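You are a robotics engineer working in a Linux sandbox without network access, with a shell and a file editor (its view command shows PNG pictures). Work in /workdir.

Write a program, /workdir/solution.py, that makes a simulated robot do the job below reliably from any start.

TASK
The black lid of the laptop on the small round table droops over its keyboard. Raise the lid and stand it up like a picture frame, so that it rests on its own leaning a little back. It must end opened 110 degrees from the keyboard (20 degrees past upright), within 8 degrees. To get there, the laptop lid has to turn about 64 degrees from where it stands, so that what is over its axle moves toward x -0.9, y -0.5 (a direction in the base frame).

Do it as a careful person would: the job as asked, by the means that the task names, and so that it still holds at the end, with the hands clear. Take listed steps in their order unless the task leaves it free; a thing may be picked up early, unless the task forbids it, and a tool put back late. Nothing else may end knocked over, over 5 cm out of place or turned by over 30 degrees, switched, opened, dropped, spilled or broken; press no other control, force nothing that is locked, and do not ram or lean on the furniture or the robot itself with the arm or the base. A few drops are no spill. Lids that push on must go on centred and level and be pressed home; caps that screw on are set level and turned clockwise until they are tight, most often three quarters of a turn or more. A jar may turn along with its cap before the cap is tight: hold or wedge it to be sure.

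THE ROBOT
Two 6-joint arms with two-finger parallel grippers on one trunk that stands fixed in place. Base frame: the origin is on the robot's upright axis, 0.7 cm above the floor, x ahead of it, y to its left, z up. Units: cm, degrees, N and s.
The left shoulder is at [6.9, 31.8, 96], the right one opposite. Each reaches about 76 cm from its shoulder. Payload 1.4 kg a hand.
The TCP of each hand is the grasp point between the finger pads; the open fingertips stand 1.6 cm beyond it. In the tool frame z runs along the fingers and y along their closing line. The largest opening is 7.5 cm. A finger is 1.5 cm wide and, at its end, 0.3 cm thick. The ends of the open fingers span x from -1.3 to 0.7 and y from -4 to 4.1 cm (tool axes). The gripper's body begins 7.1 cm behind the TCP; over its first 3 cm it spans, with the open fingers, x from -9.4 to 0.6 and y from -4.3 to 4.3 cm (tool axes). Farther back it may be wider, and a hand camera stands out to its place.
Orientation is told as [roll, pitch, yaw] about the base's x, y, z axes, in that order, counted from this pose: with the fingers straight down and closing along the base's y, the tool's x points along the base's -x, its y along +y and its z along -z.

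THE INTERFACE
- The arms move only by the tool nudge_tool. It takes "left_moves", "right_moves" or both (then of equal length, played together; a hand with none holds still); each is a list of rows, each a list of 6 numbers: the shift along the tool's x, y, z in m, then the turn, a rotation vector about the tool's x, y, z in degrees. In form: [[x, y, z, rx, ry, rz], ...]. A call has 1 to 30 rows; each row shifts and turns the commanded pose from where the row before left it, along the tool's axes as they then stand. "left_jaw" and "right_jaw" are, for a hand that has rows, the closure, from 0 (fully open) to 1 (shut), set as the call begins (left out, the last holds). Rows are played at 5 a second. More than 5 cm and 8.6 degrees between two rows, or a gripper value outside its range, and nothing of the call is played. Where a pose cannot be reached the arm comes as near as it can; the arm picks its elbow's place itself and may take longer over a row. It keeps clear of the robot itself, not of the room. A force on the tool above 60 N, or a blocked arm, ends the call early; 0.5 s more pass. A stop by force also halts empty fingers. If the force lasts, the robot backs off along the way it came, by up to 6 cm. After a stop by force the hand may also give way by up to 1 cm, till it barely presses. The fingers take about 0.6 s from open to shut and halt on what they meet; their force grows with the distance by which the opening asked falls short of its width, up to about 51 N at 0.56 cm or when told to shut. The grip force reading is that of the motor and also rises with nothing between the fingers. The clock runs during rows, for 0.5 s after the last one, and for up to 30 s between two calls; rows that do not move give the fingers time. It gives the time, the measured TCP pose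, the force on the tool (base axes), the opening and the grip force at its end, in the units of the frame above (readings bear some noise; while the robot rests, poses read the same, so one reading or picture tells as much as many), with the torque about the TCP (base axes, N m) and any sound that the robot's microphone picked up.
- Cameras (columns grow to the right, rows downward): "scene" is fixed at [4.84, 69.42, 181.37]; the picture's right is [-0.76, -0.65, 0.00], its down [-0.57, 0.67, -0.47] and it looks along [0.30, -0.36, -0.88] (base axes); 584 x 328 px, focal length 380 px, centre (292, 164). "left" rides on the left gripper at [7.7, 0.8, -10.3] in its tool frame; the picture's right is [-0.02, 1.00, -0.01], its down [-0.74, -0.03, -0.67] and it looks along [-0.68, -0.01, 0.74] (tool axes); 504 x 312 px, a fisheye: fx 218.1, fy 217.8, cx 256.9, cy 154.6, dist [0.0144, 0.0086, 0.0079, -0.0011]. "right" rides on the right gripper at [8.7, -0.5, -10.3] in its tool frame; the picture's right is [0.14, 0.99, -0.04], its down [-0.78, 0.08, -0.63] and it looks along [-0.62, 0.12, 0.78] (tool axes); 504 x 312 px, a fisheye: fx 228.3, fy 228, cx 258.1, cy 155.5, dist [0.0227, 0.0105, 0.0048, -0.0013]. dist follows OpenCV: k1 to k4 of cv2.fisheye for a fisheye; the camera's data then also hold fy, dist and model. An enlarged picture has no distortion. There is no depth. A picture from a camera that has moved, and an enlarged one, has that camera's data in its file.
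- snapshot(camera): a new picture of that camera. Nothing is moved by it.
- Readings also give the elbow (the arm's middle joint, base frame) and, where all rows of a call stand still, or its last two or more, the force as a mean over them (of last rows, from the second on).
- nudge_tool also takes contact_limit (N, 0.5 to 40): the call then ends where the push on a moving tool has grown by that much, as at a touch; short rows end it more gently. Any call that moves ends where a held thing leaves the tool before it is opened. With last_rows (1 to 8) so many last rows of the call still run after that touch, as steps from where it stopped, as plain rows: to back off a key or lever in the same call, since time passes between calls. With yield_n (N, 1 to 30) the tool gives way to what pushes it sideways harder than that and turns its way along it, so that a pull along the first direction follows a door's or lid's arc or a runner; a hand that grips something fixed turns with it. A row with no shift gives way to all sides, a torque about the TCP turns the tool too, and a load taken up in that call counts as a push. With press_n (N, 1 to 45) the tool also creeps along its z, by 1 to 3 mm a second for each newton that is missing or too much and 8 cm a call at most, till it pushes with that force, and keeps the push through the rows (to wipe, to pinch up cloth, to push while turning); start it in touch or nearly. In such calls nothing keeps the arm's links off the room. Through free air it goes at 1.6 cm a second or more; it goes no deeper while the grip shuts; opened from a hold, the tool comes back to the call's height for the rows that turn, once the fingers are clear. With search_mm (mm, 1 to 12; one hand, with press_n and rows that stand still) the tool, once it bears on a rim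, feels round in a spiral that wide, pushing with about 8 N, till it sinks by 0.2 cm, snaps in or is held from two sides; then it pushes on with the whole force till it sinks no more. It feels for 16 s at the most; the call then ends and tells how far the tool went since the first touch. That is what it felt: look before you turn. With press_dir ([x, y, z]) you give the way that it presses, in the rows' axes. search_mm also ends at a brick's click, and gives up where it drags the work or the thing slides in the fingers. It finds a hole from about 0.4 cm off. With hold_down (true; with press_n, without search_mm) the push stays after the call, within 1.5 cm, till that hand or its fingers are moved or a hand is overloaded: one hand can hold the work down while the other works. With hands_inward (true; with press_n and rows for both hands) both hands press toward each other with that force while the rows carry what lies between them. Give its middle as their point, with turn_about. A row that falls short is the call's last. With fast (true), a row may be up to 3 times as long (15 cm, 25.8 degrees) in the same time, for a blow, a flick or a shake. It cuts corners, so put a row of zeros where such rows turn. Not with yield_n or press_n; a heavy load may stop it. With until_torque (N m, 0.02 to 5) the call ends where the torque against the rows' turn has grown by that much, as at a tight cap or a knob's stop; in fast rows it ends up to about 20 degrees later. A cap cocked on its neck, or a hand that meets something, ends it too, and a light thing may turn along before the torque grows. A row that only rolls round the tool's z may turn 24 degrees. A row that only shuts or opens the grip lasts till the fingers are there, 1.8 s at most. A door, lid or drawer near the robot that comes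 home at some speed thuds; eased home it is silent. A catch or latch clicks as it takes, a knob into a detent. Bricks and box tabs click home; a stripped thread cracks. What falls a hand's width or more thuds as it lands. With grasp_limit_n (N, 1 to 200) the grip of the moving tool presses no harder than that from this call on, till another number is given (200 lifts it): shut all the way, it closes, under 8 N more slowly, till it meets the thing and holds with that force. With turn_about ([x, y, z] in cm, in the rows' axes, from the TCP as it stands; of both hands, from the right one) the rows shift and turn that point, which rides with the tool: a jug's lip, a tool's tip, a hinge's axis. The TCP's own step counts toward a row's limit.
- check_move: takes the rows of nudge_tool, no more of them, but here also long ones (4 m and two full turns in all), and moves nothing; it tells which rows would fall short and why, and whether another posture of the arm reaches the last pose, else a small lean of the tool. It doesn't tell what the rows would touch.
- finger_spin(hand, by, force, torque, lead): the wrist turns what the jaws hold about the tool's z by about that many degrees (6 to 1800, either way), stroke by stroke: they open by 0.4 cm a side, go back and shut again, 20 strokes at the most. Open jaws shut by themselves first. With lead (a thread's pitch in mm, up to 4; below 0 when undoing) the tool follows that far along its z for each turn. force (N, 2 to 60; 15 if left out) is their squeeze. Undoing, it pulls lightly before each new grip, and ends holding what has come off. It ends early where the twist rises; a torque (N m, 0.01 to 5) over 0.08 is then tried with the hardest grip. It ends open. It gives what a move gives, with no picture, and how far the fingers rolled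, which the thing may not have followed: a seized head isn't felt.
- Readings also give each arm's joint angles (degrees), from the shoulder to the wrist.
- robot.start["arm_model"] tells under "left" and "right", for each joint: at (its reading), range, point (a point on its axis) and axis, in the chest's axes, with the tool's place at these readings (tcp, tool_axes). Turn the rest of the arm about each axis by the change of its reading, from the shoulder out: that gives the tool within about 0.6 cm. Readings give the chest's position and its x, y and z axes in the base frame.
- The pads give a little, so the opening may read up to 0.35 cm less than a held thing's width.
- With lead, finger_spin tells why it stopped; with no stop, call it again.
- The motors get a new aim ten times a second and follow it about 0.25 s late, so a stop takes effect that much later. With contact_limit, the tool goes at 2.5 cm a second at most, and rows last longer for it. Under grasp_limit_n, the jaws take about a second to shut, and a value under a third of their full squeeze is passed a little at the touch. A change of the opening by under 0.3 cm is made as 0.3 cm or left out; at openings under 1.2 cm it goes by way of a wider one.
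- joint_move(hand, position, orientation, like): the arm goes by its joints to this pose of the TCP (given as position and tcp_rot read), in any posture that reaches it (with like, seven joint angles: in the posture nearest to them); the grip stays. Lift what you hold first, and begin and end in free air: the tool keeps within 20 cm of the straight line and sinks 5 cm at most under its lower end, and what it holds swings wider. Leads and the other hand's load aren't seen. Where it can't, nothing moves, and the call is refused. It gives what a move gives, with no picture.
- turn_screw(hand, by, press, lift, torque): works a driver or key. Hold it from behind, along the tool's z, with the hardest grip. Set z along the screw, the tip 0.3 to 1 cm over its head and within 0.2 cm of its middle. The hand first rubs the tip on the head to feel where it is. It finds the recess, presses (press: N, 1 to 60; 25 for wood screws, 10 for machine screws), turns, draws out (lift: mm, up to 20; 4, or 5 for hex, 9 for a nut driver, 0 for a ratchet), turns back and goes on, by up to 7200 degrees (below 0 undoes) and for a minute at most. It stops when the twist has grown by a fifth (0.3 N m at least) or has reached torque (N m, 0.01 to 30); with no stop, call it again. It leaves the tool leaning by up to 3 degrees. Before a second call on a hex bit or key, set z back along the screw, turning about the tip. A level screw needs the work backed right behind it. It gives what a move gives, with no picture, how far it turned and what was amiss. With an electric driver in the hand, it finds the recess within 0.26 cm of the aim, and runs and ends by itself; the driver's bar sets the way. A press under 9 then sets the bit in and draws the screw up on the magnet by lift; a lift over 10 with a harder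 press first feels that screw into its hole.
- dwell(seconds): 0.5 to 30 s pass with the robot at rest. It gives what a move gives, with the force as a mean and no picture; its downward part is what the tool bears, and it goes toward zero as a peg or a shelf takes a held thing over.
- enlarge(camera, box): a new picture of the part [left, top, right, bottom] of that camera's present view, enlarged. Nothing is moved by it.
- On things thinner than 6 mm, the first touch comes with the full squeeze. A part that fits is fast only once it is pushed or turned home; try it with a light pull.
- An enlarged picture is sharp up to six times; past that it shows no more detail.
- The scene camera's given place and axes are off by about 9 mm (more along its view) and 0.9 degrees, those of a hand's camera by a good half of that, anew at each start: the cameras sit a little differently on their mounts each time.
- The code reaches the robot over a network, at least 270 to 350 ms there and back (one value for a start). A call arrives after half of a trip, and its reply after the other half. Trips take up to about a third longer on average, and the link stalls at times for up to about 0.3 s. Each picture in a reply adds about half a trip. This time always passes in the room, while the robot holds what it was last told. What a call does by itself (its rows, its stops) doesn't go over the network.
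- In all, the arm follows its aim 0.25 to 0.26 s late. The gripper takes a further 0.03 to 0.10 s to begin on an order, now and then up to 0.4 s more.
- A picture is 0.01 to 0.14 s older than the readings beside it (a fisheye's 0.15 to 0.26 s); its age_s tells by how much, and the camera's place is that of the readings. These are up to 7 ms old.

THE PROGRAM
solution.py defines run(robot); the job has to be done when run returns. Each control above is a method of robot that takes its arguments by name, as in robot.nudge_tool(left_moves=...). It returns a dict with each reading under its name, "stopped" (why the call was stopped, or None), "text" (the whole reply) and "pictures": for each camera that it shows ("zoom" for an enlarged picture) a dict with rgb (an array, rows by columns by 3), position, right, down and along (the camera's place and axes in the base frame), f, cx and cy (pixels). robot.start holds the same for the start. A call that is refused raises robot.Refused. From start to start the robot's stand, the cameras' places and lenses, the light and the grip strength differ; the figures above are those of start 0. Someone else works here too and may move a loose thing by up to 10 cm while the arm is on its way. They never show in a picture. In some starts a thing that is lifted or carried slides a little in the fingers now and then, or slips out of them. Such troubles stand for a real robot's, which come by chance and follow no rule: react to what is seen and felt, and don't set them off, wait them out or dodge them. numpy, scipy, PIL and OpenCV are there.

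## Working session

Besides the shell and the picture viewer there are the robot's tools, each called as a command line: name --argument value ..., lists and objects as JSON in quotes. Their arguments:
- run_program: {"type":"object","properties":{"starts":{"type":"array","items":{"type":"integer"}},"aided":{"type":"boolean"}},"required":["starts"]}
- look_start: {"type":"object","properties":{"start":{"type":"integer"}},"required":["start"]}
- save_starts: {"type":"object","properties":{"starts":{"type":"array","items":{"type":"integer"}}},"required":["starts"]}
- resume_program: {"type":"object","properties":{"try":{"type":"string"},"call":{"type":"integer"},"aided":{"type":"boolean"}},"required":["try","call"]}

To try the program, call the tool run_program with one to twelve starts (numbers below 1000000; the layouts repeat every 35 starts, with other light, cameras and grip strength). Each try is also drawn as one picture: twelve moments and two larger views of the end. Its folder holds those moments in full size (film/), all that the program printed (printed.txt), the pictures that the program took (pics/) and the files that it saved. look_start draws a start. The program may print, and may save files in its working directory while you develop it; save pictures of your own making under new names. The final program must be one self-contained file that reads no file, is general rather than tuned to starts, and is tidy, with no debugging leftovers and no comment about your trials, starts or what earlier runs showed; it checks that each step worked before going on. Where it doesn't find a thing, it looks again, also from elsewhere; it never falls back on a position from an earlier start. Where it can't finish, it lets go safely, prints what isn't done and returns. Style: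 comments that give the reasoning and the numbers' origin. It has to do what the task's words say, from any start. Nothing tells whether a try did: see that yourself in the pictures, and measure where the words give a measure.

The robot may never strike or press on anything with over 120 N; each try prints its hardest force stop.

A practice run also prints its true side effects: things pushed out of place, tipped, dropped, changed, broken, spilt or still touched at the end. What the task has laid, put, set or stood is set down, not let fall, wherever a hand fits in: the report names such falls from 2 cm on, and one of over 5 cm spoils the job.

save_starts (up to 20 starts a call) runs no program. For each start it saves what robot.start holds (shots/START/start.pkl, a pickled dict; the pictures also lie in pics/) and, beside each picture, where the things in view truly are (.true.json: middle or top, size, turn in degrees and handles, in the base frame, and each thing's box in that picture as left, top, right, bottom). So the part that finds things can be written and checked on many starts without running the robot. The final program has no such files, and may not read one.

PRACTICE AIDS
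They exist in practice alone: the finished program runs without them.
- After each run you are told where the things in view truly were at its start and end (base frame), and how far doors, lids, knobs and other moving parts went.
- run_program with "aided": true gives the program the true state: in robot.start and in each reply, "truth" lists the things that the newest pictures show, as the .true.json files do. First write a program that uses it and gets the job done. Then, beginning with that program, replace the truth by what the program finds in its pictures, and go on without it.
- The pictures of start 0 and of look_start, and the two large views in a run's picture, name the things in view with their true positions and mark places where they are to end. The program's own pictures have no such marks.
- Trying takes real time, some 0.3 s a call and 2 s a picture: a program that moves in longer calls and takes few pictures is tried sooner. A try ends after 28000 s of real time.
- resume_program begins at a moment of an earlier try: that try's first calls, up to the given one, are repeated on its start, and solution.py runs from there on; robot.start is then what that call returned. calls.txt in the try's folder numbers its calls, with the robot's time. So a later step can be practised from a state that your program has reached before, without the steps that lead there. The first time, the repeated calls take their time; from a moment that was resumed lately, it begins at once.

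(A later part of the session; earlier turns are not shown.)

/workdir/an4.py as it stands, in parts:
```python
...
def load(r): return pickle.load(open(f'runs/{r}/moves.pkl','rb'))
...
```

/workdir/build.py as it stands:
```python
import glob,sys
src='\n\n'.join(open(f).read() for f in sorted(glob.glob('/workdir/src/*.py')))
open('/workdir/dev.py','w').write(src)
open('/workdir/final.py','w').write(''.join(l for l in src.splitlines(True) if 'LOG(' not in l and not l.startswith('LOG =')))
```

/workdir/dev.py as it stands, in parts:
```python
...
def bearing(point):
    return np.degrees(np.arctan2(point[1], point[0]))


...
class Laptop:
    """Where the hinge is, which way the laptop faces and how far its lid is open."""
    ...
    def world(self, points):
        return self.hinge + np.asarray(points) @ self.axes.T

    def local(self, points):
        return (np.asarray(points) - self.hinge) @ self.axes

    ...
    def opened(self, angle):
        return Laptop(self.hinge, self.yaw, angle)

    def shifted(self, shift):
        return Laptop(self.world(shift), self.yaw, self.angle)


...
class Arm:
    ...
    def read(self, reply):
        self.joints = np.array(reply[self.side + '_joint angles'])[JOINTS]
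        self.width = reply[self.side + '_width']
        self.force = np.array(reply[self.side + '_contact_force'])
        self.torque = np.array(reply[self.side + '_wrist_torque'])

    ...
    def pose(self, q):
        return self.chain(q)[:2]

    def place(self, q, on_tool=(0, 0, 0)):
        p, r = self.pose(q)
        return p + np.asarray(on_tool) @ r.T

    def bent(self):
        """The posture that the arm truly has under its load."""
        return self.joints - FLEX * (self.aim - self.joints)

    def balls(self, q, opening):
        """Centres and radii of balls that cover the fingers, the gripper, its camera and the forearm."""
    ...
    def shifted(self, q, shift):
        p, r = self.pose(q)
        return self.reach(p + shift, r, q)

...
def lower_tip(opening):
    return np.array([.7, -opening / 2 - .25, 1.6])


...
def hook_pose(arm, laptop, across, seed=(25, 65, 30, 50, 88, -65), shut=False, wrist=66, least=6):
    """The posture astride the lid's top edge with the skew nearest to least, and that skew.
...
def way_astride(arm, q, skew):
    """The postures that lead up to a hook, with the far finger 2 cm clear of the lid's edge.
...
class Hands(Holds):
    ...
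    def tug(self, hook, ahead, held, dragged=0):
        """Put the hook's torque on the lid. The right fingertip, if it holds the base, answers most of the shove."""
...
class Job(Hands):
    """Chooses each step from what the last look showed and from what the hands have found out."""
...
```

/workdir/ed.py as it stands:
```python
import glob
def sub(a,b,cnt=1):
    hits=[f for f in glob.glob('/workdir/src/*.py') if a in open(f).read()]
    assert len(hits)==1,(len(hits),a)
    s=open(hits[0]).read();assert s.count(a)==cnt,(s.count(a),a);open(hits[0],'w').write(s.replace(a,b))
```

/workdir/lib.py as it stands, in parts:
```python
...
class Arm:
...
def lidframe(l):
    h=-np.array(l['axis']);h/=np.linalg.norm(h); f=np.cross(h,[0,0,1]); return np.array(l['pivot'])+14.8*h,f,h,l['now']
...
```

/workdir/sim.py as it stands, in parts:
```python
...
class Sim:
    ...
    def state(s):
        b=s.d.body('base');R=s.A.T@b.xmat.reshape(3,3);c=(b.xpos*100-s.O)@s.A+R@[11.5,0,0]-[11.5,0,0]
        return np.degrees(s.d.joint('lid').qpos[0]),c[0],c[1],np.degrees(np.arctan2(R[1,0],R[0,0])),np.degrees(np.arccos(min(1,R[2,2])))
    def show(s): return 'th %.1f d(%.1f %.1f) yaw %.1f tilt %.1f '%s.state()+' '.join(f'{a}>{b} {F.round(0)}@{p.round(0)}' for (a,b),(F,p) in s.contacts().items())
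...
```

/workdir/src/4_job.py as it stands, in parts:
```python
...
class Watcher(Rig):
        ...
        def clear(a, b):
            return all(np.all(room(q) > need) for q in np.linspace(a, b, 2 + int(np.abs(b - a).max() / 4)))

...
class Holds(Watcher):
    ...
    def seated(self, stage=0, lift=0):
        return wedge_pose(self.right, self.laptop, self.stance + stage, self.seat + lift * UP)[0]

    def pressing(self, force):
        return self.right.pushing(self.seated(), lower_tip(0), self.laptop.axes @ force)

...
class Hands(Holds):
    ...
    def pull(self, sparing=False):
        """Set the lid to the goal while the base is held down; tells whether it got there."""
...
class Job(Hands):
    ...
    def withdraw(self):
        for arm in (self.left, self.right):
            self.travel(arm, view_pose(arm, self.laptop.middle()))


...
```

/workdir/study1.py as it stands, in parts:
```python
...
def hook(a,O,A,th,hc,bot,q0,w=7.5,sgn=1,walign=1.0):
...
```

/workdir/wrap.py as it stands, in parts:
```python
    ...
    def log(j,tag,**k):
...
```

run_program --starts '[90,98,86,87,88,91,92,95,97,100,101,103]' --aided true

```text
start 90: the program ran to its end; ended at 394 s after 220 calls; force stops 0; side effects: none; picture: runs/054_start90/film.png
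truly, at the start (base frame, cm): laptop lid middle [58.2, -6.2, 84.1], turned to 55.0 degrees (shut 0.0, open 130.0); parts carton middle [49.6, 26.3, 78.1], turned 101.0 degrees; parts box lid middle [53.6, 17.7, 77.8], turned 107.0 degrees; small parts box middle [53.6, 17.7, 75.5], turned 107.0 degrees; adapter lead middle [58.6, -28.0, 73.4]; laptop cable plug middle [58.0, -21.9, 73.9], turned 169.0 degrees; small screwdriver middle [31.3, -6.3, 73.8], turned 108.0 degrees; water bottle middle [67.7, 17.0, 86.7], turned 78.0 degrees; bottle cap middle [67.7, 17.0, 101.6], turned 78.0 degrees; small screwdriver middle [28.8, 2.0, 73.8], turned -71.0 degrees; usb cable middle [70.4, -18.4, 73.7]; laptop middle [63.6, -7.2, 73.9], turned 169.0 degrees
truly, at the end (base frame, cm): laptop lid middle [45.1, -3.1, 84.9], turned to 110.9 degrees (shut 0.0, open 130.0); bottle cap middle [67.7, 17.0, 101.6], turned 78.0 degrees; adapter lead middle [55.0, -27.2, 73.8]; laptop cable plug middle [55.3, -20.8, 73.9], turned 169.0 degrees; water bottle middle [67.7, 17.0, 86.7], turned 78.0 degrees; parts box lid middle [53.6, 17.7, 77.8], turned 107.0 degrees; usb adapter middle [57.7, -32.4, 70.5], turned 7.0 degrees
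truly, parts that move: laptop lid turns from 0 (shut) to 130 (open) degrees: 55 at the start, 54.7 to 111.2 on the way, 110.9 at the end; laptop power key slides from 0 (shut) to 1 (open) mm: -0 at the start, -0 to -0 on the way, -0 at the end
Done: the lid stands at 112 degrees.
T22 55(0 0)0|W 64(0 0)-2|P-5 64(-1 0)2|D-4 64(-12 -2)4|Pc[-2 -3 -1]-3 111(-14 -2)11|G 111(-3 0)0| err 0.5 0.8 0.5 0.5 0.7 sh 0.71 cable at 20

start 98: the program ran to its end; ended at 463 s after 255 calls; force stops 0; side effects: none; picture: runs/054_start98/film.png
truly, at the start (base frame, cm): laptop lid middle [57.8, -9.6, 84.5], turned to 55.0 degrees (shut 0.0, open 130.0); parts carton middle [56.3, 23.0, 78.5], turned 100.0 degrees; adapter lead middle [56.2, -31.3, 73.8]; laptop cable plug middle [56.2, -25.2, 74.3], turned 164.0 degrees; parts box lid middle [55.8, 13.1, 78.2], turned 107.0 degrees; small parts box middle [55.8, 13.1, 75.9], turned 107.0 degrees; small screwdriver middle [33.3, -9.6, 74.2], turned 44.0 degrees; small screwdriver middle [33.4, 6.5, 74.2], turned -76.0 degrees; laptop middle [63.1, -11.1, 74.3], turned 164.0 degrees; usb cable middle [69.8, -21.5, 74.0]; water bottle middle [69.5, 10.9, 87.1], turned 68.0 degrees; bottle cap middle [69.5, 10.9, 102.0], turned 68.0 degrees
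truly, at the end (base frame, cm): laptop lid middle [46.2, -5.6, 85.4], turned to 110.3 degrees (shut 0.0, open 130.0); bottle cap middle [69.5, 10.9, 102.0], turned 68.0 degrees; adapter lead middle [52.9, -30.8, 74.1]; laptop cable plug middle [53.7, -24.5, 74.3], turned 161.0 degrees; water bottle middle [69.5, 10.9, 87.1], turned 68.0 degrees; parts box lid middle [55.8, 13.1, 78.2], turned 107.0 degrees; laptop power key middle [57.7, 3.5, 75.1], slid to -0.0 (shut 0.0, open 0.1); usb adapter middle [55.8, -35.3, 70.7], turned 1.0 degrees; small parts box middle [55.8, 13.1, 75.9], turned 107.0 degrees
truly, parts that move: laptop lid turns from 0 (shut) to 130 (open) degrees: 55 at the start, 54.7 to 110.6 on the way, 110.3 at the end; laptop power key slides from 0 (shut) to 1 (open) mm: -0 at the start, -0 to -0 on the way, -0 at the end
Done: the lid stands at 111 degrees.
T26 55(0 0)0|W 64(1 0)-1^4|c[1 -1 0]D-2 64(-7 0)2|Pc[0 -2 -1]-4 64(-10 1)12|Pc[0 -2 -1]-1 105(-12 0)18|Pc[0 -2 -1]+1 110(-12 1)17|G 110(-2 0)-3| err 0.5 1.0 0.2 0.7 0.9 sh 0.59 cable at 21

start 86: the program ran to its end; ended at 450 s after 253 calls; force stops 0; side effects: cable plug was pushed out of place; picture: runs/054_start86/film.png
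truly, at the start (base frame, cm): laptop lid middle [63.4, -2.0, 84.5], turned to 61.0 degrees (shut 0.0, open 130.0); parts carton middle [55.9, 29.8, 78.0], turned 131.0 degrees; parts box lid middle [58.1, 19.6, 77.7], turned 104.0 degrees; small parts box middle [58.1, 19.6, 75.4], turned 104.0 degrees; small screwdriver middle [38.1, 11.0, 73.7], turned -33.0 degrees; small screwdriver middle [38.0, -2.8, 73.7], turned 144.0 degrees; adapter lead middle [65.8, -23.9, 73.3]; water bottle middle [75.8, 18.2, 86.6], turned 66.0 degrees; bottle cap middle [75.8, 18.2, 101.5], turned 66.0 degrees; usb cable middle [76.7, -14.4, 73.7]; laptop middle [69.8, -2.9, 73.8], turned 171.0 degrees
truly, at the end (base frame, cm): laptop lid middle [51.9, 0.6, 84.7], turned to 111.7 degrees (shut 0.0, open 130.0); bottle cap middle [75.8, 18.2, 101.5], turned 66.0 degrees; adapter lead middle [62.8, -23.1, 73.7]; laptop cable plug middle [63.0, -16.7, 73.8], turned 172.0 degrees; parts box lid middle [58.1, 19.6, 77.7], turned 104.0 degrees; water bottle middle [75.8, 18.2, 86.6], turned 66.0 degrees; laptop power key middle [61.7, 11.6, 74.6], slid to -0.0 (shut 0.0, open 0.1); small parts box middle [58.1, 19.6, 75.4], turned 104.0 degrees; usb adapter middle [65.0, -28.4, 70.4], turned 7.0 degrees; parts carton middle [55.9, 29.8, 78.0], turned 131.0 degrees
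truly, parts that move: laptop lid turns from 0 (shut) to 130 (open) degrees: 61 at the start, 58.5 to 111.8 on the way, 111.7 at the end; laptop power key slides from 0 (shut) to 1 (open) mm: -0 at the start, -0 to -0 on the way, -0 at the end
Done: the lid stands at 112 degrees.
T21 61(0 0)0|W 61(0 0)1|D+2 60(-5 -1)0|c[0 -1 0]D-2 59(-11 -2)-1|W c[-1 -3 -1]68(-11 -2)0|Pc[-1 -3 -1]-5 111(-12 -2)6|G 112(-2 1)1| err 1.4 0.2 1.0 0.7 2.5 sh 0.67 cable at 20

start 87: the program ran to its end; ended at 383 s after 219 calls; force stops 0; side effects: none; picture: runs/054_start87/film.png
truly, at the start (base frame, cm): laptop lid middle [58.9, -7.8, 85.1], turned to 49.2 degrees (shut 0.0, open 130.0); parts carton middle [55.0, 25.4, 79.4], turned 112.0 degrees; adapter lead middle [57.7, -29.4, 75.2]; parts box lid middle [53.9, 15.6, 79.5], turned 97.0 degrees; laptop cable plug middle [57.3, -23.4, 75.6], turned 167.0 degrees; small parts box middle [53.9, 15.6, 77.2], turned 97.0 degrees; small screwdriver middle [26.3, -8.4, 75.5], turned 33.0 degrees; small screwdriver middle [28.2, 6.2, 75.5], turned -68.0 degrees; usb cable middle [68.8, -21.3, 75.6]; laptop middle [63.3, -8.8, 75.6], turned 167.0 degrees; water bottle middle [70.9, 12.7, 88.4], turned 102.0 degrees; bottle cap middle [70.9, 12.7, 103.3], turned 102.0 degrees
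truly, at the end (base frame, cm): laptop lid middle [45.6, -3.3, 86.7], turned to 110.3 degrees (shut 0.0, open 130.0); bottle cap middle [70.9, 12.7, 103.3], turned 102.0 degrees; adapter lead middle [54.9, -27.8, 75.7]; laptop cable plug middle [55.2, -21.3, 75.6], turned 168.0 degrees; parts box lid middle [53.9, 15.6, 79.5], turned 97.0 degrees; usb adapter middle [56.9, -33.6, 72.7], turned 13.0 degrees; water bottle middle [70.9, 12.7, 88.4], turned 102.0 degrees
truly, parts that move: laptop lid turns from 0 (shut) to 130 (open) degrees: 49.2 at the start, 48.8 to 110.7 on the way, 110.3 at the end; laptop power key slides from 0 (shut) to 1 (open) mm: -0 at the start, -0 to -0 on the way, -0 at the end
Done: the lid stands at 111 degrees.
T17 49(0 0)0|W 63(0 0)-1|P-4 64(-2 0)14|c[1 0 -1]D-4 64(-10 -4)4|Pc[-6 -5 -1]-2 109(-10 -5)9|G 110(-3 2)1| err 1.1 1.2 0.6 0.4 1.1 sh 0.63 cable at 20

start 88: the program ran to its end; ended at 326 s after 165 calls; force stops 0; side effects: none; picture: runs/054_start88/film.png
truly, at the start (base frame, cm): laptop lid middle [62.4, -5.1, 84.7], turned to 45.7 degrees (shut 0.0, open 130.0); parts carton middle [52.1, 27.0, 79.5], turned 127.0 degrees; parts box lid middle [56.8, 18.0, 79.5], turned 113.0 degrees; small parts box middle [56.8, 18.0, 77.2], turned 113.0 degrees; small screwdriver middle [32.4, -9.4, 75.5], turned 133.0 degrees; adapter lead middle [61.8, -26.6, 75.1]; laptop cable plug middle [61.1, -20.6, 75.6], turned 170.0 degrees; small screwdriver middle [31.4, 4.1, 75.5], turned -118.0 degrees; usb adapter middle [66.4, -29.5, 71.9], turned 11.0 degrees; water bottle middle [72.8, 18.4, 88.4], turned 113.0 degrees; bottle cap middle [72.8, 18.4, 103.3], turned 113.0 degrees; usb cable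 middle [72.8, -17.0, 75.5]; laptop middle [66.4, -5.8, 75.6], turned 170.0 degrees
truly, at the end (base frame, cm): laptop lid middle [50.6, -3.0, 86.5], turned to 111.7 degrees (shut 0.0, open 130.0); bottle cap middle [72.8, 18.4, 103.3], turned 113.0 degrees; laptop cable plug middle [61.1, -20.6, 75.6], turned 170.0 degrees; parts box lid middle [56.8, 18.0, 79.5], turned 113.0 degrees; adapter lead middle [61.8, -26.6, 75.1]; water bottle middle [72.8, 18.4, 88.4], turned 113.0 degrees; laptop power key middle [60.7, 7.7, 76.4], slid to -0.0 (shut 0.0, open 0.1)
truly, parts that move: laptop lid turns from 0 (shut) to 130 (open) degrees: 45.7 at the start, 45.4 to 111.7 on the way, 111.7 at the end; laptop power key slides from 0 (shut) to 1 (open) mm: -0 at the start, -0 to -0 on the way, -0 at the end
Done: the lid stands at 112 degrees.
T27 46(0 0)0|W 67(0 0)0|P-8 96(0 0)0|P-5 112(0 0)0| err 1.2 1.2 0.8 1.8 1.7 sh 0.69 cable at 20 LEAN 1

start 91: the program ran to its end; ended at 454 s after 251 calls; force stops 0; side effects: blue driver on the floor; blue driver was pushed out of place; picture: runs/054_start91/film.png
truly, at the start (base frame, cm): laptop lid middle [57.7, -9.2, 85.9], turned to 55.0 degrees (shut 0.0, open 130.0); parts carton middle [52.9, 24.0, 80.0], turned 87.0 degrees; adapter lead middle [56.9, -31.1, 75.3]; laptop cable plug middle [56.6, -25.0, 75.7], turned 166.0 degrees; parts box lid middle [53.9, 13.2, 79.6], turned 103.0 degrees; small parts box middle [53.9, 13.2, 77.3], turned 103.0 degrees; small screwdriver middle [29.5, -10.5, 75.7], turned 96.0 degrees; small screwdriver middle [29.1, 8.6, 75.7], turned -23.0 degrees; laptop middle [63.0, -10.6, 75.7], turned 166.0 degrees; usb cable middle [70.5, -21.9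, 75.3]; water bottle middle [69.3, 11.0, 88.5], turned 131.0 degrees; bottle cap middle [69.3, 11.0, 103.4], turned 131.0 degrees
truly, at the end (base frame, cm): laptop lid middle [44.5, -5.9, 86.9], turned to 108.7 degrees (shut 0.0, open 130.0); bottle cap middle [69.3, 11.0, 103.4], turned 131.0 degrees; adapter lead middle [52.0, -30.5, 75.5]; laptop cable plug middle [53.1, -24.2, 75.7], turned 165.0 degrees; parts box lid middle [53.8, 13.3, 79.6], turned 102.0 degrees; water bottle middle [69.3, 11.0, 88.5], turned 131.0 degrees; usb adapter middle [53.7, -35.5, 71.8], turned -8.0 degrees; laptop power key middle [55.0, 4.1, 76.5], slid to -0.0 (shut 0.0, open 0.1)
truly, parts that move: laptop lid turns from 0 (shut) to 130 (open) degrees: 55 at the start, 54.1 to 108.8 on the way, 108.7 at the end; laptop power key slides from 0 (shut) to 1 (open) mm: -0 at the start, -0 to -0 on the way, -0 at the end
Done: the lid stands at 109 degrees.
T33 55(0 0)0|W 56(-1 0)-1|D+2 55(-7 0)-1c[-3 -3 0]|D-2 54(-13 0)2|Pc[-4 -3 0]-4 55(-15 0)8|Pc[-4 -3 0]-3 109(-17 0)15|G 109(-4 0)-1| err 0.3 0.4 0.0 1.0 0.8 sh 0.66 cable at 22

start 92: the program ran to its end; ended at 241 s after 125 calls; force stops 0; side effects: none; picture: runs/054_start92/film.png
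truly, at the start (base frame, cm): laptop lid middle [57.5, -10.7, 85.1], turned to 62.4 degrees (shut 0.0, open 130.0); laptop cable plug middle [56.9, -26.7, 74.3], turned 163.0 degrees; adapter lead middle [56.8, -32.8, 73.8]; parts carton middle [61.2, 22.1, 78.3], turned 72.0 degrees; small screwdriver middle [29.2, -14.1, 74.1], turned 64.0 degrees; parts box lid middle [56.0, 12.2, 78.1], turned 98.0 degrees; small parts box middle [56.0, 12.2, 75.9], turned 98.0 degrees; small screwdriver middle [32.2, 7.3, 74.1], turned -48.0 degrees; laptop middle [63.9, -12.7, 74.2], turned 163.0 degrees; usb cable middle [71.4, -24.0, 73.8]; water bottle middle [72.0, 7.0, 87.1], turned 27.0 degrees; bottle cap middle [72.0, 7.0, 101.9], turned 27.0 degrees
truly, at the end (base frame, cm): laptop lid middle [48.0, -7.8, 84.9], turned to 114.5 degrees (shut 0.0, open 130.0); bottle cap middle [72.0, 7.0, 101.9], turned 27.0 degrees; laptop cable plug middle [56.9, -26.7, 74.3], turned 163.0 degrees; adapter lead middle [56.8, -32.8, 73.8]; water bottle middle [72.0, 7.0, 87.1], turned 27.0 degrees; parts box lid middle [56.0, 12.2, 78.1], turned 98.0 degrees; laptop power key middle [59.9, 1.4, 75.1], slid to -0.0 (shut 0.0, open 0.1); small parts box middle [56.0, 12.2, 75.9], turned 98.0 degrees
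truly, parts that move: laptop lid turns from 0 (shut) to 130 (open) degrees: 62.4 at the start, 62.1 to 114.5 on the way, 114.5 at the end; laptop power key slides from 0 (shut) to 1 (open) mm: -0 at the start, -0 to -0 on the way, -0 at the end
Done: the lid stands at 114 degrees.
T0 62(0 0)0|W 71(0 0)0|P-4 91(0 0)0|P-4 114(0 0)0| err 0.3 0.1 0.3 1.8 1.6 sh 0.63 cable at 22

start 95: the program ran to its end; ended at 364 s after 202 calls; force stops 0; side effects: none; picture: runs/054_start95/film.png
truly, at the start (base frame, cm): laptop lid middle [61.9, -8.1, 85.5], turned to 61.3 degrees (shut 0.0, open 130.0); small screwdriver middle [34.6, -11.3, 74.6], turned 127.0 degrees; parts carton middle [61.1, 24.2, 78.6], turned 101.0 degrees; small screwdriver middle [36.7, 8.5, 74.6], turned -108.0 degrees; adapter lead middle [61.5, -30.2, 74.3]; laptop cable plug middle [61.5, -24.0, 74.8], turned 164.0 degrees; parts box lid middle [60.5, 14.6, 78.7], turned 102.0 degrees; small parts box middle [60.5, 14.6, 76.4], turned 102.0 degrees; laptop middle [68.2, -9.9, 74.8], turned 164.0 degrees; water bottle middle [74.8, 11.6, 87.6], turned 46.0 degrees; usb cable middle [76.9, -20.9, 74.3]; bottle cap middle [74.8, 11.6, 102.4], turned 46.0 degrees
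truly, at the end (base frame, cm): laptop lid middle [50.4, -5.1, 85.9], turned to 109.5 degrees (shut 0.0, open 130.0); bottle cap middle [74.8, 11.6, 102.4], turned 46.0 degrees; adapter lead middle [60.3, -29.3, 74.6]; laptop cable plug middle [60.0, -22.9, 74.8], turned 168.0 degrees; water bottle middle [74.8, 11.6, 87.6], turned 46.0 degrees; parts box lid middle [60.5, 14.6, 78.7], turned 102.0 degrees; laptop power key middle [60.4, 5.4, 75.6], slid to -0.0 (shut 0.0, open 0.1); usb adapter middle [64.0, -33.9, 71.6], turned 20.0 degrees
truly, parts that move: laptop lid turns from 0 (shut) to 130 (open) degrees: 61.3 at the start, 61 to 110.9 on the way, 109.5 at the end; laptop power key slides from 0 (shut) to 1 (open) mm: -0 at the start, -0 to -0 on the way, -0 at the end
Done: the lid stands at 110 degrees.
T12 61(0 0)0|W 66(0 0)0|D+0 64(-8 -1)13|Pc[-1 -1 -1]+0 111(-8 -1)13|G 110(-3 2)2|G 110(-3 1)4| err 1.0 0.7 0.0 0.7 0.9 sh 0.63 cable at 23

start 97: the program ran to its end; ended at 582 s after 297 calls; force stops 0; side effects: red driver was pushed out of place; laptop was pushed out of place; blue driver was pushed out of place; red driver is still touched; picture: runs/054_start97/film.png
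truly, at the start (base frame, cm): laptop lid middle [62.6, 0.5, 85.7], turned to 62.7 degrees (shut 0.0, open 130.0); parts carton middle [58.4, 32.4, 79.1], turned 107.0 degrees; parts box lid middle [58.9, 22.3, 78.8], turned 90.0 degrees; small parts box middle [58.9, 22.3, 76.5], turned 90.0 degrees; small screwdriver middle [36.5, 8.4, 74.7], turned -73.0 degrees; adapter lead middle [65.0, -21.5, 74.4]; small screwdriver middle [38.0, -1.6, 74.7], turned 94.0 degrees; usb adapter middle [69.5, -24.4, 71.2], turned 13.0 degrees; water bottle middle [75.2, 21.0, 87.7], turned 123.0 degrees; bottle cap middle [75.2, 21.0, 102.5], turned 123.0 degrees; laptop middle [69.3, -0.6, 74.8], turned 171.0 degrees; usb cable middle [77.4, -10.9, 74.5]
truly, at the end (base frame, cm): laptop lid middle [37.1, -4.3, 86.1], turned to 67.4 degrees (shut 0.0, open 130.0); laptop cable plug middle [49.2, -15.2, 74.9], turned -150.0 degrees; adapter lead middle [53.1, -20.5, 75.1]; laptop power key middle [30.6, 6.2, 75.7], slid to -0.0 (shut 0.0, open 0.1); small screwdriver middle [32.8, -5.7, 74.7], turned 30.0 degrees
truly, parts that move: laptop lid turns from 0 (shut) to 130 (open) degrees: 62.7 at the start, 61.5 to 67.5 on the way, 67.4 at the end; laptop power key slides from 0 (shut) to 1 (open) mm: -0 at the start, -0 to -0 on the way, -0 at the end
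Not done: the hinge is too stiff for the hold that the hands can get. The lid was last at 67 degrees, and the laptop 25 cm from its place.
T18 63(0 0)0|W 62(0 0)-1|D+0 62(-8 0)2|Pc[-1 -2 0]-5 62(-11 0)10|Pc[-2 -2 0]-3 63(-14 1)19|Pc[-2 -2 0]+0 65(-16 1)27|Pc[-2 -2 0]+2 67(-19 0)36|Pc[-2 -2 0]+5 67(-25 -4)39| err 0.9 0.8 0.3 0.6 3.3 sh 0.75 cable at 21

start 100: the program ran to its end; ended at 120 s after 63 calls; force stops 0; side effects: none; picture: runs/054_start100/film.png
truly, at the start (base frame, cm): laptop lid middle [57.7, 1.2, 86.8], turned to 65.0 degrees (shut 0.0, open 130.0); parts box lid middle [53.6, 23.4, 79.6], turned 90.0 degrees; small parts box middle [53.6, 23.4, 77.4], turned 90.0 degrees; small screwdriver middle [32.3, 16.0, 75.7], turned -72.0 degrees; parts carton middle [60.7, 31.5, 79.8], turned 158.0 degrees; adapter lead middle [60.0, -20.9, 75.3]; water bottle middle [65.4, 20.8, 88.6], turned 91.0 degrees; usb adapter middle [64.5, -23.8, 72.1], turned 12.0 degrees; small screwdriver middle [32.8, -5.0, 75.7], turned 73.0 degrees; bottle cap middle [65.4, 20.8, 103.4], turned 91.0 degrees; laptop middle [64.7, -0.1, 75.7], turned 169.0 degrees; usb cable middle [72.9, -9.4, 75.4]
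truly, at the end (base frame, cm): laptop lid middle [48.5, 1.7, 86.6], turned to 113.0 degrees (shut 0.0, open 130.0); bottle cap middle [65.4, 20.8, 103.4], turned 91.0 degrees; laptop cable plug middle [60.2, -15.4, 75.8], turned 173.0 degrees; adapter lead middle [61.1, -21.3, 74.9]; water bottle middle [65.4, 20.8, 88.6], turned 91.0 degrees; parts box lid middle [53.6, 23.4, 79.6], turned 90.0 degrees
truly, parts that move: laptop lid turns from 0 (shut) to 130 (open) degrees: 65 at the start, 64.3 to 113 on the way, 113 at the end
Done: the lid stands at 114 degrees.
T31 65(0 0)0|P-8 113(0 0)3| err 1.6 0.6 0.1 0.1 1.9 sh 0.79 cable at 21

start 101: the program ran to its end; ended at 327 s after 180 calls; force stops 0; side effects: none; picture: runs/054_start101/film.png
truly, at the start (base frame, cm): laptop lid middle [62.8, -8.9, 84.8], turned to 55.0 degrees (shut 0.0, open 130.0); parts carton middle [59.2, 24.6, 78.5], turned 74.0 degrees; small screwdriver middle [35.7, -10.9, 74.5], turned 131.0 degrees; adapter lead middle [60.8, -30.6, 74.1]; laptop cable plug middle [60.9, -24.5, 74.6], turned 163.0 degrees; small screwdriver middle [34.0, 10.4, 74.5], turned -31.0 degrees; parts box lid middle [61.4, 14.1, 78.5], turned 88.0 degrees; small parts box middle [61.4, 14.1, 76.2], turned 88.0 degrees; laptop middle [68.0, -10.5, 74.6], turned 163.0 degrees; water bottle middle [72.9, 11.9, 87.4], turned 114.0 degrees; laptop power key middle [64.0, 3.6, 75.4], slid to -0.0 (shut 0.0, open 0.1); usb cable middle [74.6, -22.3, 74.2]; bottle cap middle [72.9, 11.9, 102.3], turned 114.0 degrees
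truly, at the end (base frame, cm): laptop lid middle [49.8, -5.3, 85.5], turned to 112.5 degrees (shut 0.0, open 130.0); bottle cap middle [72.9, 11.9, 102.3], turned 114.0 degrees; adapter lead middle [58.6, -30.2, 74.3]; laptop cable plug middle [58.6, -24.0, 74.6], turned 164.0 degrees; water bottle middle [72.9, 11.9, 87.4], turned 114.0 degrees; usb adapter middle [62.4, -34.4, 71.2], turned 11.0 degrees; parts box lid middle [61.4, 14.1, 78.5], turned 88.0 degrees
truly, parts that move: laptop lid turns from 0 (shut) to 130 (open) degrees: 55 at the start, 54.7 to 112.5 on the way, 112.5 at the end; laptop power key slides from 0 (shut) to 1 (open) mm: -0 at the start, -0 to -0 on the way, -0 at the end
Done: the lid stands at 112 degrees.
T13 55(0 0)0|W 70(0 0)0|P-6 75(0 0)0|D-4 96(-3 0)1^4|Pc[-1 -1 0]-5 112(-3 0)1| err 0.2 0.3 0.2 0.7 0.5 sh 0.62 cable at 21

start 103: the program ran to its end; ended at 214 s after 118 calls; force stops 0; side effects: none; picture: runs/054_start103/film.png
truly, at the start (base frame, cm): laptop lid middle [66.0, -1.6, 84.7], turned to 45.7 degrees (shut 0.0, open 130.0); small screwdriver middle [35.2, 12.5, 75.6], turned -90.0 degrees; parts box lid middle [59.4, 20.5, 79.5], turned 109.0 degrees; small parts box middle [59.4, 20.5, 77.2], turned 109.0 degrees; parts carton middle [63.4, 30.3, 79.5], turned 158.0 degrees; adapter lead middle [65.5, -23.1, 75.1]; small screwdriver middle [37.2, 3.3, 75.6], turned 129.0 degrees; water bottle middle [73.4, 24.1, 88.4], turned 53.0 degrees; bottle cap middle [73.4, 24.1, 103.3], turned 53.0 degrees; laptop middle [70.0, -2.3, 75.6], turned 170.0 degrees
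truly, at the end (base frame, cm): laptop lid middle [54.2, 0.9, 86.6], turned to 111.5 degrees (shut 0.0, open 130.0); bottle cap middle [73.4, 24.1, 103.3], turned 53.0 degrees; laptop cable plug middle [64.7, -16.7, 75.6], turned 170.0 degrees; adapter lead middle [65.4, -22.8, 75.2]; parts box lid middle [59.4, 20.5, 79.5], turned 109.0 degrees; water bottle middle [73.4, 24.1, 88.4], turned 53.0 degrees; usb adapter middle [69.9, -26.1, 72.2], turned 22.0 degrees
truly, parts that move: laptop lid turns from 0 (shut) to 130 (open) degrees: 45.7 at the start, 45.4 to 111.5 on the way, 111.5 at the end
Done: the lid stands at 112 degrees.
T24 46(0 0)0|W 65(0 0)-1|P-8 112(0 0)-1| err 0.7 0.6 0.2 0.4 0.8 sh 0.73 cable at 23
```

```bash
cd /workdir && cat > an20.py <<'EOF'
# compact pull logs: torque/skew/angle and the fingertip's stray, with the true slide and twist
import pickle,sys,numpy as np,dev
from lib import lidframe
def lap(t):
    O,f,h,th=lidframe(t);return dev.Laptop(O,dev.bearing(f),th)
d='runs/'+sys.argv[1];st,M=pickle.load(open(d+'/moves.pkl','rb'));log=open(d+'/log.txt').read().splitlines();k=-1
which=[int(x) for x in sys.argv[2:]];R=dev.Arm(st,'right')
for n,l in enumerate(log):
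    w=l.split()
    if w[0]=='straddled' and log[n+1].startswith('pull'):
        k+=1;L0=None
        if k in which: print('--',' '.join(log[n-1].split()[:9]),' '.join(w[:7]))
    if w[0]=='pull' and k in which:
        m=[m for m in M if m['line']==n][-1];r=m['calls'][-1][1];t=''
        if r.get('lid'):
            L=lap(r['lid']);L0=L0 or L;R.read(r);R.aim=m['goals'].get('right',R.joints)
            t='th %.0f d %.1f %.1f y %.0f tip %.1f %.1f'%(L.angle,*(L0.local(L.world(dev.CENTRE))-dev.CENTRE)[:2],L.yaw-L0.yaw,*L.local(R.place(R.bent(),dev.lower_tip(0)))[:2])
        print('s%s T%s e%s r%s f%s h%s'%tuple(w[2:13:2]),w[15],'|',t,'|',l.split('F')[1].replace('.','').replace('  ',' '))
EOF
python an20.py 054_start97 0 1; python an20.py 054_start91 0;python an20.py 054_start87 0
```

```text
-- seated st -1 f 163 h -115 z 4 straddled skew 53 est 60 r 220
s50 T0 e60 r219 f-0 h0 w7.5 | th 62 d -0.0 -0.0 y 0 tip 15.9 -11.7 |  [ 8 -2 1] [-2 -1 31]
s53 T5 e61 r218 f-1 h1 w7.1 | th 62 d -0.4 0.1 y 1 tip 16.0 -11.9 |  [-5 5 4] [-5 -2 33]
s53 T9 e61 r219 f-1 h2 w7.0 | th 62 d -0.5 0.1 y 2 tip 16.0 -11.8 |  [6 0 8] [-7 -1 35]
s53 T13 e61 r218 f-2 h3 w7.0 | th 62 d -0.7 0.2 y 2 tip 16.0 -11.8 |  [10 -1 8] [-8 1 33]
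s52 T18 e62 r218 f-2 h4 w6.9 | th 62 d -0.9 0.2 y 3 tip 16.1 -11.9 |  [5 3 7] [-6 1 34]
s52 T23 e62 r218 f-3 h5 w6.8 | th 62 d -1.2 0.4 y 4 tip 16.0 -11.9 |  [10 2 7] [-8 1 32]
s51 T27 e63 r217 f-4 h7 w6.8 | th 62 d -1.5 0.4 y 5 tip 16.0 -11.9 |  [15 -2 5] [-6 4 31]
s50 T31 e64 r214 f-7 h9 w6.6 | th 62 d -2.1 0.6 y 6 tip 16.1 -12.0 |  [5 8 5] [-5 2 34]
s49 T34 e65 r213 f-9 h10 w6.5 | th 62 d -2.4 0.7 y 7 tip 16.1 -12.0 |  [15 -1 8] [-6 3 34]
s48 T38 e66 r213 f-11 h12 w6.4 | th 62 d -2.8 0.8 y 7 tip 16.1 -12.0 |  [12 3 9] [-6 3 35]
-- seated st -1 f 166 h -115 z 4 straddled skew 44 est 59 r 210
s41 T0 e59 r208 f-1 h0 w7.5 | th 62 d 0.0 -0.0 y 0 tip 15.9 -11.8 |  [-1 3 -3] [ 2 -1 31]
s41 T5 e60 r208 f-1 h0 w7.5 | th 62 d -0.4 0.1 y 1 tip 16.0 -12.0 |  [11 -4 0] [-1 -0 33]
s44 T9 e60 r209 f-1 h-1 w6.0 | th 62 d -0.4 0.0 y 1 tip 16.0 -12.0 |  [ 8 -3 4] [-3 -1 32]
s44 T13 e61 r209 f-1 h1 w5.9 | th 62 d -0.6 0.1 y 2 tip 16.1 -12.0 |  [ 9 -2 4] [-3 0 34]
s44 T18 e61 r208 f-3 h2 w5.8 | th 62 d -1.0 0.3 y 3 tip 16.1 -12.0 |  [3 4 2] [-5 0 34]
s44 T22 e62 r207 f-3 h4 w5.8 | th 62 d -1.1 0.3 y 3 tip 16.1 -11.9 |  [6 2 2] [-3 1 33]
s43 T26 e63 r206 f-5 h7 w5.7 | th 62 d -1.4 0.5 y 5 tip 16.0 -12.0 |  [18 -4 5] [-3 0 31]
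s43 T30 e64 r204 f-6 h8 w5.7 | th 62 d -1.9 0.6 y 6 tip 16.0 -12.1 |  [18 -2 4] [-8 1 34]
s42 T33 e65 r202 f-8 h11 w5.7 | th 63 d -2.4 0.8 y 7 tip 16.1 -12.2 |  [17 -1 4] [-9 0 34]
s42 T37 e66 r201 f-9 h12 w5.6 | th 63 d -2.6 0.8 y 8 tip 16.1 -12.1 |  [19 -1 6] [-8 2 33]
-- seated st -1 f 166 h -118 z 2 straddled skew 52 est 53 r 217
s50 T0 e53 r218 f-1 h-2 w7.5 | th 54 d -0.0 -0.0 y 0 tip 16.4 -12.1 |  [ 1 1 -0] [ 1 -0 33]
s50 T5 e53 r218 f-1 h-2 w7.5 | th 54 d -0.0 -0.0 y 0 tip 16.3 -12.1 |  [-2 6 -4] [-6 0 34]
s53 T10 e54 r220 f-2 h-2 w6.8 | th 54 d -0.0 -0.0 y 0 tip 16.3 -12.1 |  [5 1 6] [-5 0 34]
s53 T14 e54 r221 f-1 h-1 w6.7 | th 54 d -0.2 0.1 y 1 tip 16.4 -12.1 |  [6 2 9] [-6 2 33]
s53 T18 e55 r220 f-2 h-1 w6.6 | th 54 d -0.2 0.1 y 1 tip 16.4 -12.1 |  [7 2 8] [-10  2 34]
s53 T23 e55 r219 f-3 h2 w6.5 | th 54 d -0.6 0.2 y 2 tip 16.4 -12.0 |  [13 -1 10] [-6 3 34]
s52 T27 e56 r219 f-4 h2 w6.5 | th 54 d -0.9 0.3 y 2 tip 16.4 -12.1 |  [15 -1 8] [-12  2 34]
s52 T31 e57 r217 f-7 h4 w6.4 | th 54 d -1.4 0.4 y 3 tip 16.3 -12.1 |  [18 -4 9] [-12  5 34]
s52 T35 e58 r214 f-10 h6 w6.3 | th 54 d -1.8 0.4 y 5 tip 16.4 -12.1 |  [17 -2 8] [-9 5 33]
s51 T38 e58 r213 f-12 h7 w6.2 | th 55 d -2.2 0.4 y 5 tip 16.3 -12.0 |  [19 -4 9] [-10  5 34]
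-- seated st -1 f 138 h -117 z -3 straddled skew 69 est 64 r 226
s67 T0 e65 r228 f-1 h-0 w7.5 | th 63 d -0.0 -0.0 y 0 tip 14.5 -12.2 |  [ 6 -3 6] [-5 1 32]
s65 T4 e66 r226 f-0 h-1 w7.5 | th 63 d -0.4 0.1 y 1 tip 14.7 -12.5 |  [-2 6 4] [ 0 -1 33]
s64 T7 e67 r227 f-1 h-0 w7.5 | th 63 d -0.8 0.2 y 2 tip 14.8 -12.5 |  [ 5 -1 7] [-6 -1 33]
s62 T10 e69 r227 f-4 h1 w7.5 | th 63 d -1.3 0.1 y 4 tip 14.6 -12.4 |  [1 5 5] [ 0 0 33]
s58 T13 e70 r227 f-5 h2 w7.5 | th 63 d -1.6 0.1 y 5 tip 14.7 -12.5 |  [2 4 5] [-6 2 34]
s56 T17 e73 r225 f-7 h5 w7.5 | th 63 d -3.6 -0.2 y 14 tip 14.6 -12.6 |  [ 6 -0 7] [-6 4 34]
s55 T18 e73 r225 f-6 h6 w6.9 | th 63 d -3.6 -0.2 y 14 tip 14.7 -12.5 |  [ 9 -1 12] [-6 3 34]
s54 T22 e73 r226 f-7 h6 w6.9 | th 63 d -3.6 -0.2 y 14 tip 14.7 -12.5 |  [ 7 0 10] [-6 3 33]
s54 T27 e74 r226 f-7 h6 w6.7 | th 63 d -3.8 -0.1 y 14 tip 14.7 -12.6 |  [4 5 9] [-8 3 34]
s53 T31 e74 r227 f-6 h5 w6.5 | th 64 d -3.8 -0.1 y 14 tip 14.7 -12.7 |  [13 -2 10] [-7 3 34]
```

```bash
cd /workdir && cat > st27.py <<'EOF'
import pickle,sys,numpy as np,dev
names='t0 m0 b0 k0 t1 m1 b1 k1 g1 g2 br cam f1 f2 f3 f4 f5 wr'.split()
class R: start=pickle.load(open('shots/1/start.pkl','rb'))
dev.find_table=lambda p:np.array([55,0,74.])
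j=dev.Job(R);left,right=j.left,j.right
def cl(q,o):
    (c,r),(d,s)=left.balls(q,o),right.balls(right.joints,0);D=np.linalg.norm(c[:,None]-d,axis=2)-s-r[:,None];a,b=np.unravel_index(D.argmin(),D.shape)
    return '%.0f %s>%s'%(D.min(),names[a],names[b])
for L,f in(([50.3,2.3,76,-7,62],16.5),([52,-6,76,-13,63],14.5),([39.5,-5,76,-12,54],16.5),([39.5,-5,76,-4,62],16.5),([49,-6,76,-3,64],15.5)):
    j.laptop=dev.Laptop.of(L);j.stance=dev.STEEP;j.seat=np.array([f,-11.5,0]);right.joints=j.seated();right.width=0
    print(L,'right',right.joints.round(0),'pitch %.0f'%np.degrees(np.arcsin(-right.pose(right.joints)[1][2,2])))
    for ac in(-8,-5):
        arc=[dev.hook_pose(left,j.laptop.opened(a),ac) for a in np.linspace(L[4],114,5)]
        print('  ',ac,'skew %.0f'%arc[0][1],cl(dev.way_astride(left,*arc[0])[-1],7.5),'|',' | '.join(cl(q,7.5 if s>40 else 3) for q,s in arc))
EOF
python st27.py
```

```text
[50.3, 2.3, 76, -7, 62] right [10. 82. 24. 42. 65.  3.] pitch 50
   -8 skew 54 5 k0>f5 | 4 k0>f5 | 4 k0>f4 | 4 k0>f3 | 3 k0>f2 | 5 k0>f2
   -5 skew 53 6 k0>f5 | 6 k0>f5 | 7 k0>f4 | 6 k0>f3 | 6 k0>f2 | 8 k0>f2
[52, -6, 76, -13, 63] right [ 2. 80. 24. 53. 64. -2.] pitch 56
   -8 skew 69 5 k0>f4 | 4 k0>f4 | 4 k0>f3 | 3 k0>f2 | 2 k0>f2 | 4 k0>f1
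   -5 skew 66 7 k0>f4 | 6 k0>f4 | 6 k0>f3 | 5 k0>f2 | 5 k0>f2 | 7 k0>f2
[39.5, -5, 76, -12, 54] right [ 4. 54. 76. 35. 64. -5.] pitch 60
   -8 skew 52 3 k0>f5 | 3 k0>f4 | 3 k0>f3 | 4 k0>f2 | 7 wr>f1 | 11 wr>f1
   -5 skew 51 5 k0>f5 | 5 k0>f5 | 5 k0>f3 | 6 k0>f2 | 8 wr>f1 | 13 wr>f1
[39.5, -5, 76, -4, 62] right [  6.  63.  59.  46.  63. -11.] pitch 60
   -8 skew 39 2 k0>f4 | 3 k0>f3 | 2 k0>f3 | 2 k0>f2 | 5 k0>f2 | 8 wr>f1
   -5 skew 38 4 k0>f4 | 5 k0>f3 | 4 k0>f3 | 4 k0>f2 | 7 wr>f1 | 9 wr>f1
[49, -6, 76, -3, 64] right [ 3. 81. 24. 51. 60. -9.] pitch 52
   -8 skew 52 5 k1>f3 | 5 k1>f3 | 3 k1>f2 | 1 k0>f2 | 0 k0>f2 | 1 k0>f1
   -5 skew 51 7 k1>f3 | 7 k1>f3 | 5 k1>f2 | 4 k0>f2 | 3 k0>f2 | 4 k0>f1
```

```bash
cd /workdir && cat > e22.py <<'EOF'
from ed import sub
sub('''    def tug(self, hook, ahead, held, dragged=0):''','''    def tug(self, hook, ahead, held, strayed=(0, 0)):''')
sub('''            push = np.clip(2 + .5 * shove, 0, friction * press) + np.clip(6 * dragged, 0, 3)
            goals[self.right] = self.pressing([push, 0, -press])
''','''            push = np.clip(2 + .5 * shove, 0, friction * press) + np.clip(-P.get('kf',6) * strayed[0], 0, max(3, P.get('cf',0) * shove))
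            side = -P.get('ff',0) * shove - np.clip(P.get('kh',0) * strayed[1], 0, P.get('ch',.3) * shove)
            goals[self.right] = self.pressing([push, side, -press])
''')
sub("held, -strayed[0])","held, strayed)")
sub("(5 if hook.angle > 90 else 1.4)","(5 if hook.angle > 90 else P.get('lim',1.4))")
sub("hook.radius < highest - 1.4","hook.radius < highest - P.get('lim',1.4)")
sub("[30, 3] * (laptop.axes[:, 1] @ r[:, 1:])","[30, P.get('w',3)] * (laptop.axes[:, 1] @ r[:, 1:] - [0, P.get('lat',0)])")
EOF
PYTHONPATH=. python e22.py && python build.py && cat > st28.py <<'EOF'
import os;os.environ['OMP_NUM_THREADS']='1';os.environ['OPENBLAS_NUM_THREADS']='1'
import sys,dev,multiprocessing as mp
from sim import *
def one(a):
    k,P=a;g=np.random.default_rng(k);M=dev;dev.P.clear();dev.P.update(P or {})
    at=[g.uniform(41,51),g.uniform(-7,4),g.uniform(-14,-3),g.uniform(55,66)];tau=g.uniform(3,4.6);mut=.13*2.3**g.uniform();pad=g.uniform(.35,.9)
    s=Sim(1,tau=tau,mut=mut,mu=mut*1.2,pad=pad,seed=k,fr=g.uniform(.8,1.8),at=at)
    M.find_table=lambda p:np.r_[(s.O+s.A@[1,6,0])[:2],74]
    j=M.Job(s);e=g.normal(size=5)*[.5,.4,.45,.6,.6]+[.45,-.1,-.15,0,0]
    j.laptop=M.Laptop(s.O+s.A@e[:3],at[2]+e[3],at[3]+e[4]);j.home=j.laptop.shifted([10,0,0]);j.busy=True;rec=[]
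    dev.LOG=lambda j,tag,**k:(rec.append(k) if tag=='pull' else 0,print(tag,' '.join('%s %.0f'%x for x in k.items()),s.show()[:150]) if P.get('v') else 0)
    j.withdraw()
    try: j.pull()
    except dev.Halted: pass
    return (*s.state()[:4],max(r['f'] for r in rec)/10,min(r['h'] for r in rec)/10,tau,mut,pad,rec[0]['s'])
if __name__=='__main__':
  N=eval(sys.argv[2])
  with mp.Pool(2) as p:
    for P in eval(sys.argv[1]):
        R=np.array(p.map(one,[(k,P) for k in N]))
        print(P,'ok',(R[:,0]>100).sum(),'slide %.1f yaw %.1f'%(R[:,1].mean(),R[:,3].mean()),'end',np.percentile(R[R[:,0]>100,0],[0,50,100]).round(0) if (R[:,0]>100).any() else '','tipslip',(R[:,4]>1).sum(),(R[:,5]<-1).sum(),' '.join('%d:%.0f/%.0f/%.0f'%(k,r[0],r[1],r[3])+'t'*int(r[4]>1) for k,r in zip(N,R) if r[0]<100),flush=True)
  print(' '.join('%d:t%.1f m%.2f p%.2f s%.0f'%(k,*r[6:]) for k,r in zip(N,R) if r[0]<100))
EOF
time python st28.py "[{},dict(kf=8,cf=.5),dict(kh=8,ff=.1),dict(kf=8,cf=.5,kh=8,ff=.1),dict(lim=2.5),dict(lat=-.7,w=5)]" "range(20)"
```

```text
{} ok 9 slide -1.5 yaw 3.6 end [106. 110. 112.] tipslip 3 3 0:56/-1/3 2:58/-2/6 4:56/-7/3t 6:62/-2/7 8:86/-1/5 10:57/-1/1t 11:59/-1/3 13:59/0/-0t 15:57/-2/7 16:60/-2/5 18:59/-2/4
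{'kf': 8, 'cf': 0.5} ok 12 slide -1.3 yaw 3.5 end [106. 109. 112.] tipslip 3 3 0:56/-1/3 2:58/-2/6 4:56/-7/3t 6:63/-2/7 10:57/-1/1t 11:59/-1/3 13:59/0/-0t 15:58/-2/7
{'kh': 8, 'ff': 0.1} ok 14 slide -1.2 yaw 2.6 end [106. 110. 114.] tipslip 3 3 0:87/-1/3 4:56/-7/3t 10:57/-1/1t 13:59/0/-0t 15:56/-2/7 16:63/-2/4
{'kf': 8, 'cf': 0.5, 'kh': 8, 'ff': 0.1} ok 16 slide -1.1 yaw 2.4 end [107. 110. 114.] tipslip 3 3 0:87/-1/2 4:56/-7/3t 10:57/-1/1t 13:59/0/-0t
{'lim': 2.5} ok 15 slide -1.6 yaw 3.8 end [105. 110. 112.] tipslip 3 3 0:56/-1/3 4:56/-7/3t 10:57/-1/1t 11:59/-1/3 13:59/0/-0t
{'lat': -0.7, 'w': 5} ok 1 slide -0.3 yaw -3.6 end [110. 110. 110.] tipslip 1 0 0:54/0/-1 1:66/-0/-5 2:56/0/-3 4:56/0/-1 5:58/0/-0 6:59/0/-1 7:58/1/-4 8:64/-1/-5 9:63/0/-1 10:56/-9/-36 11:55/1/-4 12:57/0/0 13:58/-1/-4t 14:64/-2/6 15:55/1/-2 16:59/1/-2 17:59/0/-1 18:56/-0/-0 19:55/1/-6
0:t4.3 m0.28 p0.68 s34 1:t3.5 m0.18 p0.81 s21 2:t4.0 m0.24 p0.45 s13 4:t4.0 m0.18 p0.79 s7 5:t3.1 m0.18 p0.57 s25 6:t4.6 m0.22 p0.72 s17 7:t3.5 m0.27 p0.35 s16 8:t4.4 m0.18 p0.59 s21 9:t4.1 m0.28 p0.82 s18 10:t3.8 m0.15 p0.73 s7 11:t3.2 m0.28 p0.39 s15 12:t3.6 m0.16 p0.72 s20 13:t3.1 m0.29 p0.69 s17 14:t4.0 m0.21 p0.77 s22 15:t3.9 m0.15 p0.75 s15 16:t4.0 m0.13 p0.83 s22 17:t3.3 m0.18 p0.59 s8 18:t4.6 m0.21 p0.70 s20 19:t3.5 m0.24 p0.78 s23
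real	3m55.026s
user	7m21.124s
sys	0m0.213s
```

```bash
cd /workdir && cat > st29.py <<'EOF'
import pickle,sys,numpy as np,dev
class R: start=pickle.load(open('shots/1/start.pkl','rb'))
dev.find_table=lambda p:np.array([55,0,74.])
j=dev.Job(R);left=j.left
for L in([57,0,76,-10,64],[52,-6,76,-13,63],[50.3,2.3,76,-7,62],[43,-5,76,-12,58],[52,-6,76,-13,90]):
    out=[]
    for lat in(0,-.15,-.3,-.45,-.7):
        dev.P['lat']=lat;l=dev.Laptop.of(L);q,s=dev.hook_pose(left,l,-8)
        out.append('%.2f s%.0f [%s]'%(l.axes[:,1]@left.pose(q)[1][:,2],s,' '.join('%.0f'%x for x in q[2:])))
    print(L[0],L[4],' | '.join(out))
EOF
python st29.py; B="kf=8,cf=.5,kh=8,ff=.1"; time python st28.py "[dict($B,lat=-.15),dict($B,lat=-.3),dict($B,lat=-.45),dict($B,lim=2.2)]" "range(20)"
```

```text
57 64 -0.41 s70 [24 38 85 -71] | -0.50 s68 [24 38 78 -71] | -0.59 s66 [24 37 70 -71] | -0.68 s64 [24 36 62 -71] | -0.79 s63 [24 34 52 -70]
52 63 -0.49 s69 [24 38 82 -68] | -0.56 s67 [24 38 76 -67] | -0.66 s64 [24 37 67 -67] | -0.69 s63 [24 36 64 -67] | -1.00 s37 [24 -13 18 -12]
50.3 62 -0.44 s54 [24 56 79 -63] | -0.56 s51 [24 56 70 -63] | -0.69 s46 [24 55 58 -62] | -0.81 s40 [24 53 45 -59] | -0.98 s14 [24 33 18 -23]
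43 58 -0.55 s54 [24 55 73 -58] | -0.68 s48 [24 54 60 -56] | -0.84 s39 [24 51 44 -50] | -0.96 s19 [24 38 24 -26] | -0.97 s12 [24 32 21 -16]
52 90 -0.27 s28 [24 62 94 -57] | -0.36 s25 [24 63 87 -57] | -0.46 s21 [24 63 78 -58] | -0.56 s17 [24 63 69 -57] | -0.72 s9 [26 61 55 -55]
{'kf': 8, 'cf': 0.5, 'kh': 8, 'ff': 0.1, 'lat': -0.15} ok 16 slide -1.1 yaw 1.7 end [107. 110. 114.] tipslip 3 3 4:56/-7/5t 10:57/-5/-5t 11:56/-0/1 13:60/-0/0t
{'kf': 8, 'cf': 0.5, 'kh': 8, 'ff': 0.1, 'lat': -0.3} ok 14 slide -0.5 yaw -0.4 end [107. 110. 112.] tipslip 2 2 2:56/1/-2 4:56/-2/-15t 10:57/1/-3 13:58/-6/0t 14:64/0/0 17:59/1/-3
{'kf': 8, 'cf': 0.5, 'kh': 8, 'ff': 0.1, 'lat': -0.45} ok 3 slide -0.1 yaw -2.0 end [109. 110. 110.] tipslip 3 1 0:55/0/-1 2:71/0/-1 4:56/-2/-20 5:58/0/-0 6:77/-1/1 7:57/0/-0 9:78/-0/-0 10:56/2/-9t 11:56/0/-4 12:57/0/0 13:57/-0/-3t 14:65/-2/6 15:55/1/-2 16:59/1/-1 17:59/1/-3 18:56/-0/-0 19:55/-0/-6
{'kf': 8, 'cf': 0.5, 'kh': 8, 'ff': 0.1, 'lim': 2.2} ok 16 slide -1.1 yaw 2.4 end [107. 110. 114.] tipslip 3 3 0:87/-1/2 4:56/-7/3t 10:57/-1/1t 13:59/0/-0t
0:t4.3 m0.28 p0.68 s62 4:t4.0 m0.18 p0.79 s56 10:t3.8 m0.15 p0.73 s58 13:t3.1 m0.29 p0.69 s54
real	2m44.408s
user	5m9.013s
sys	0m0.183s
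```

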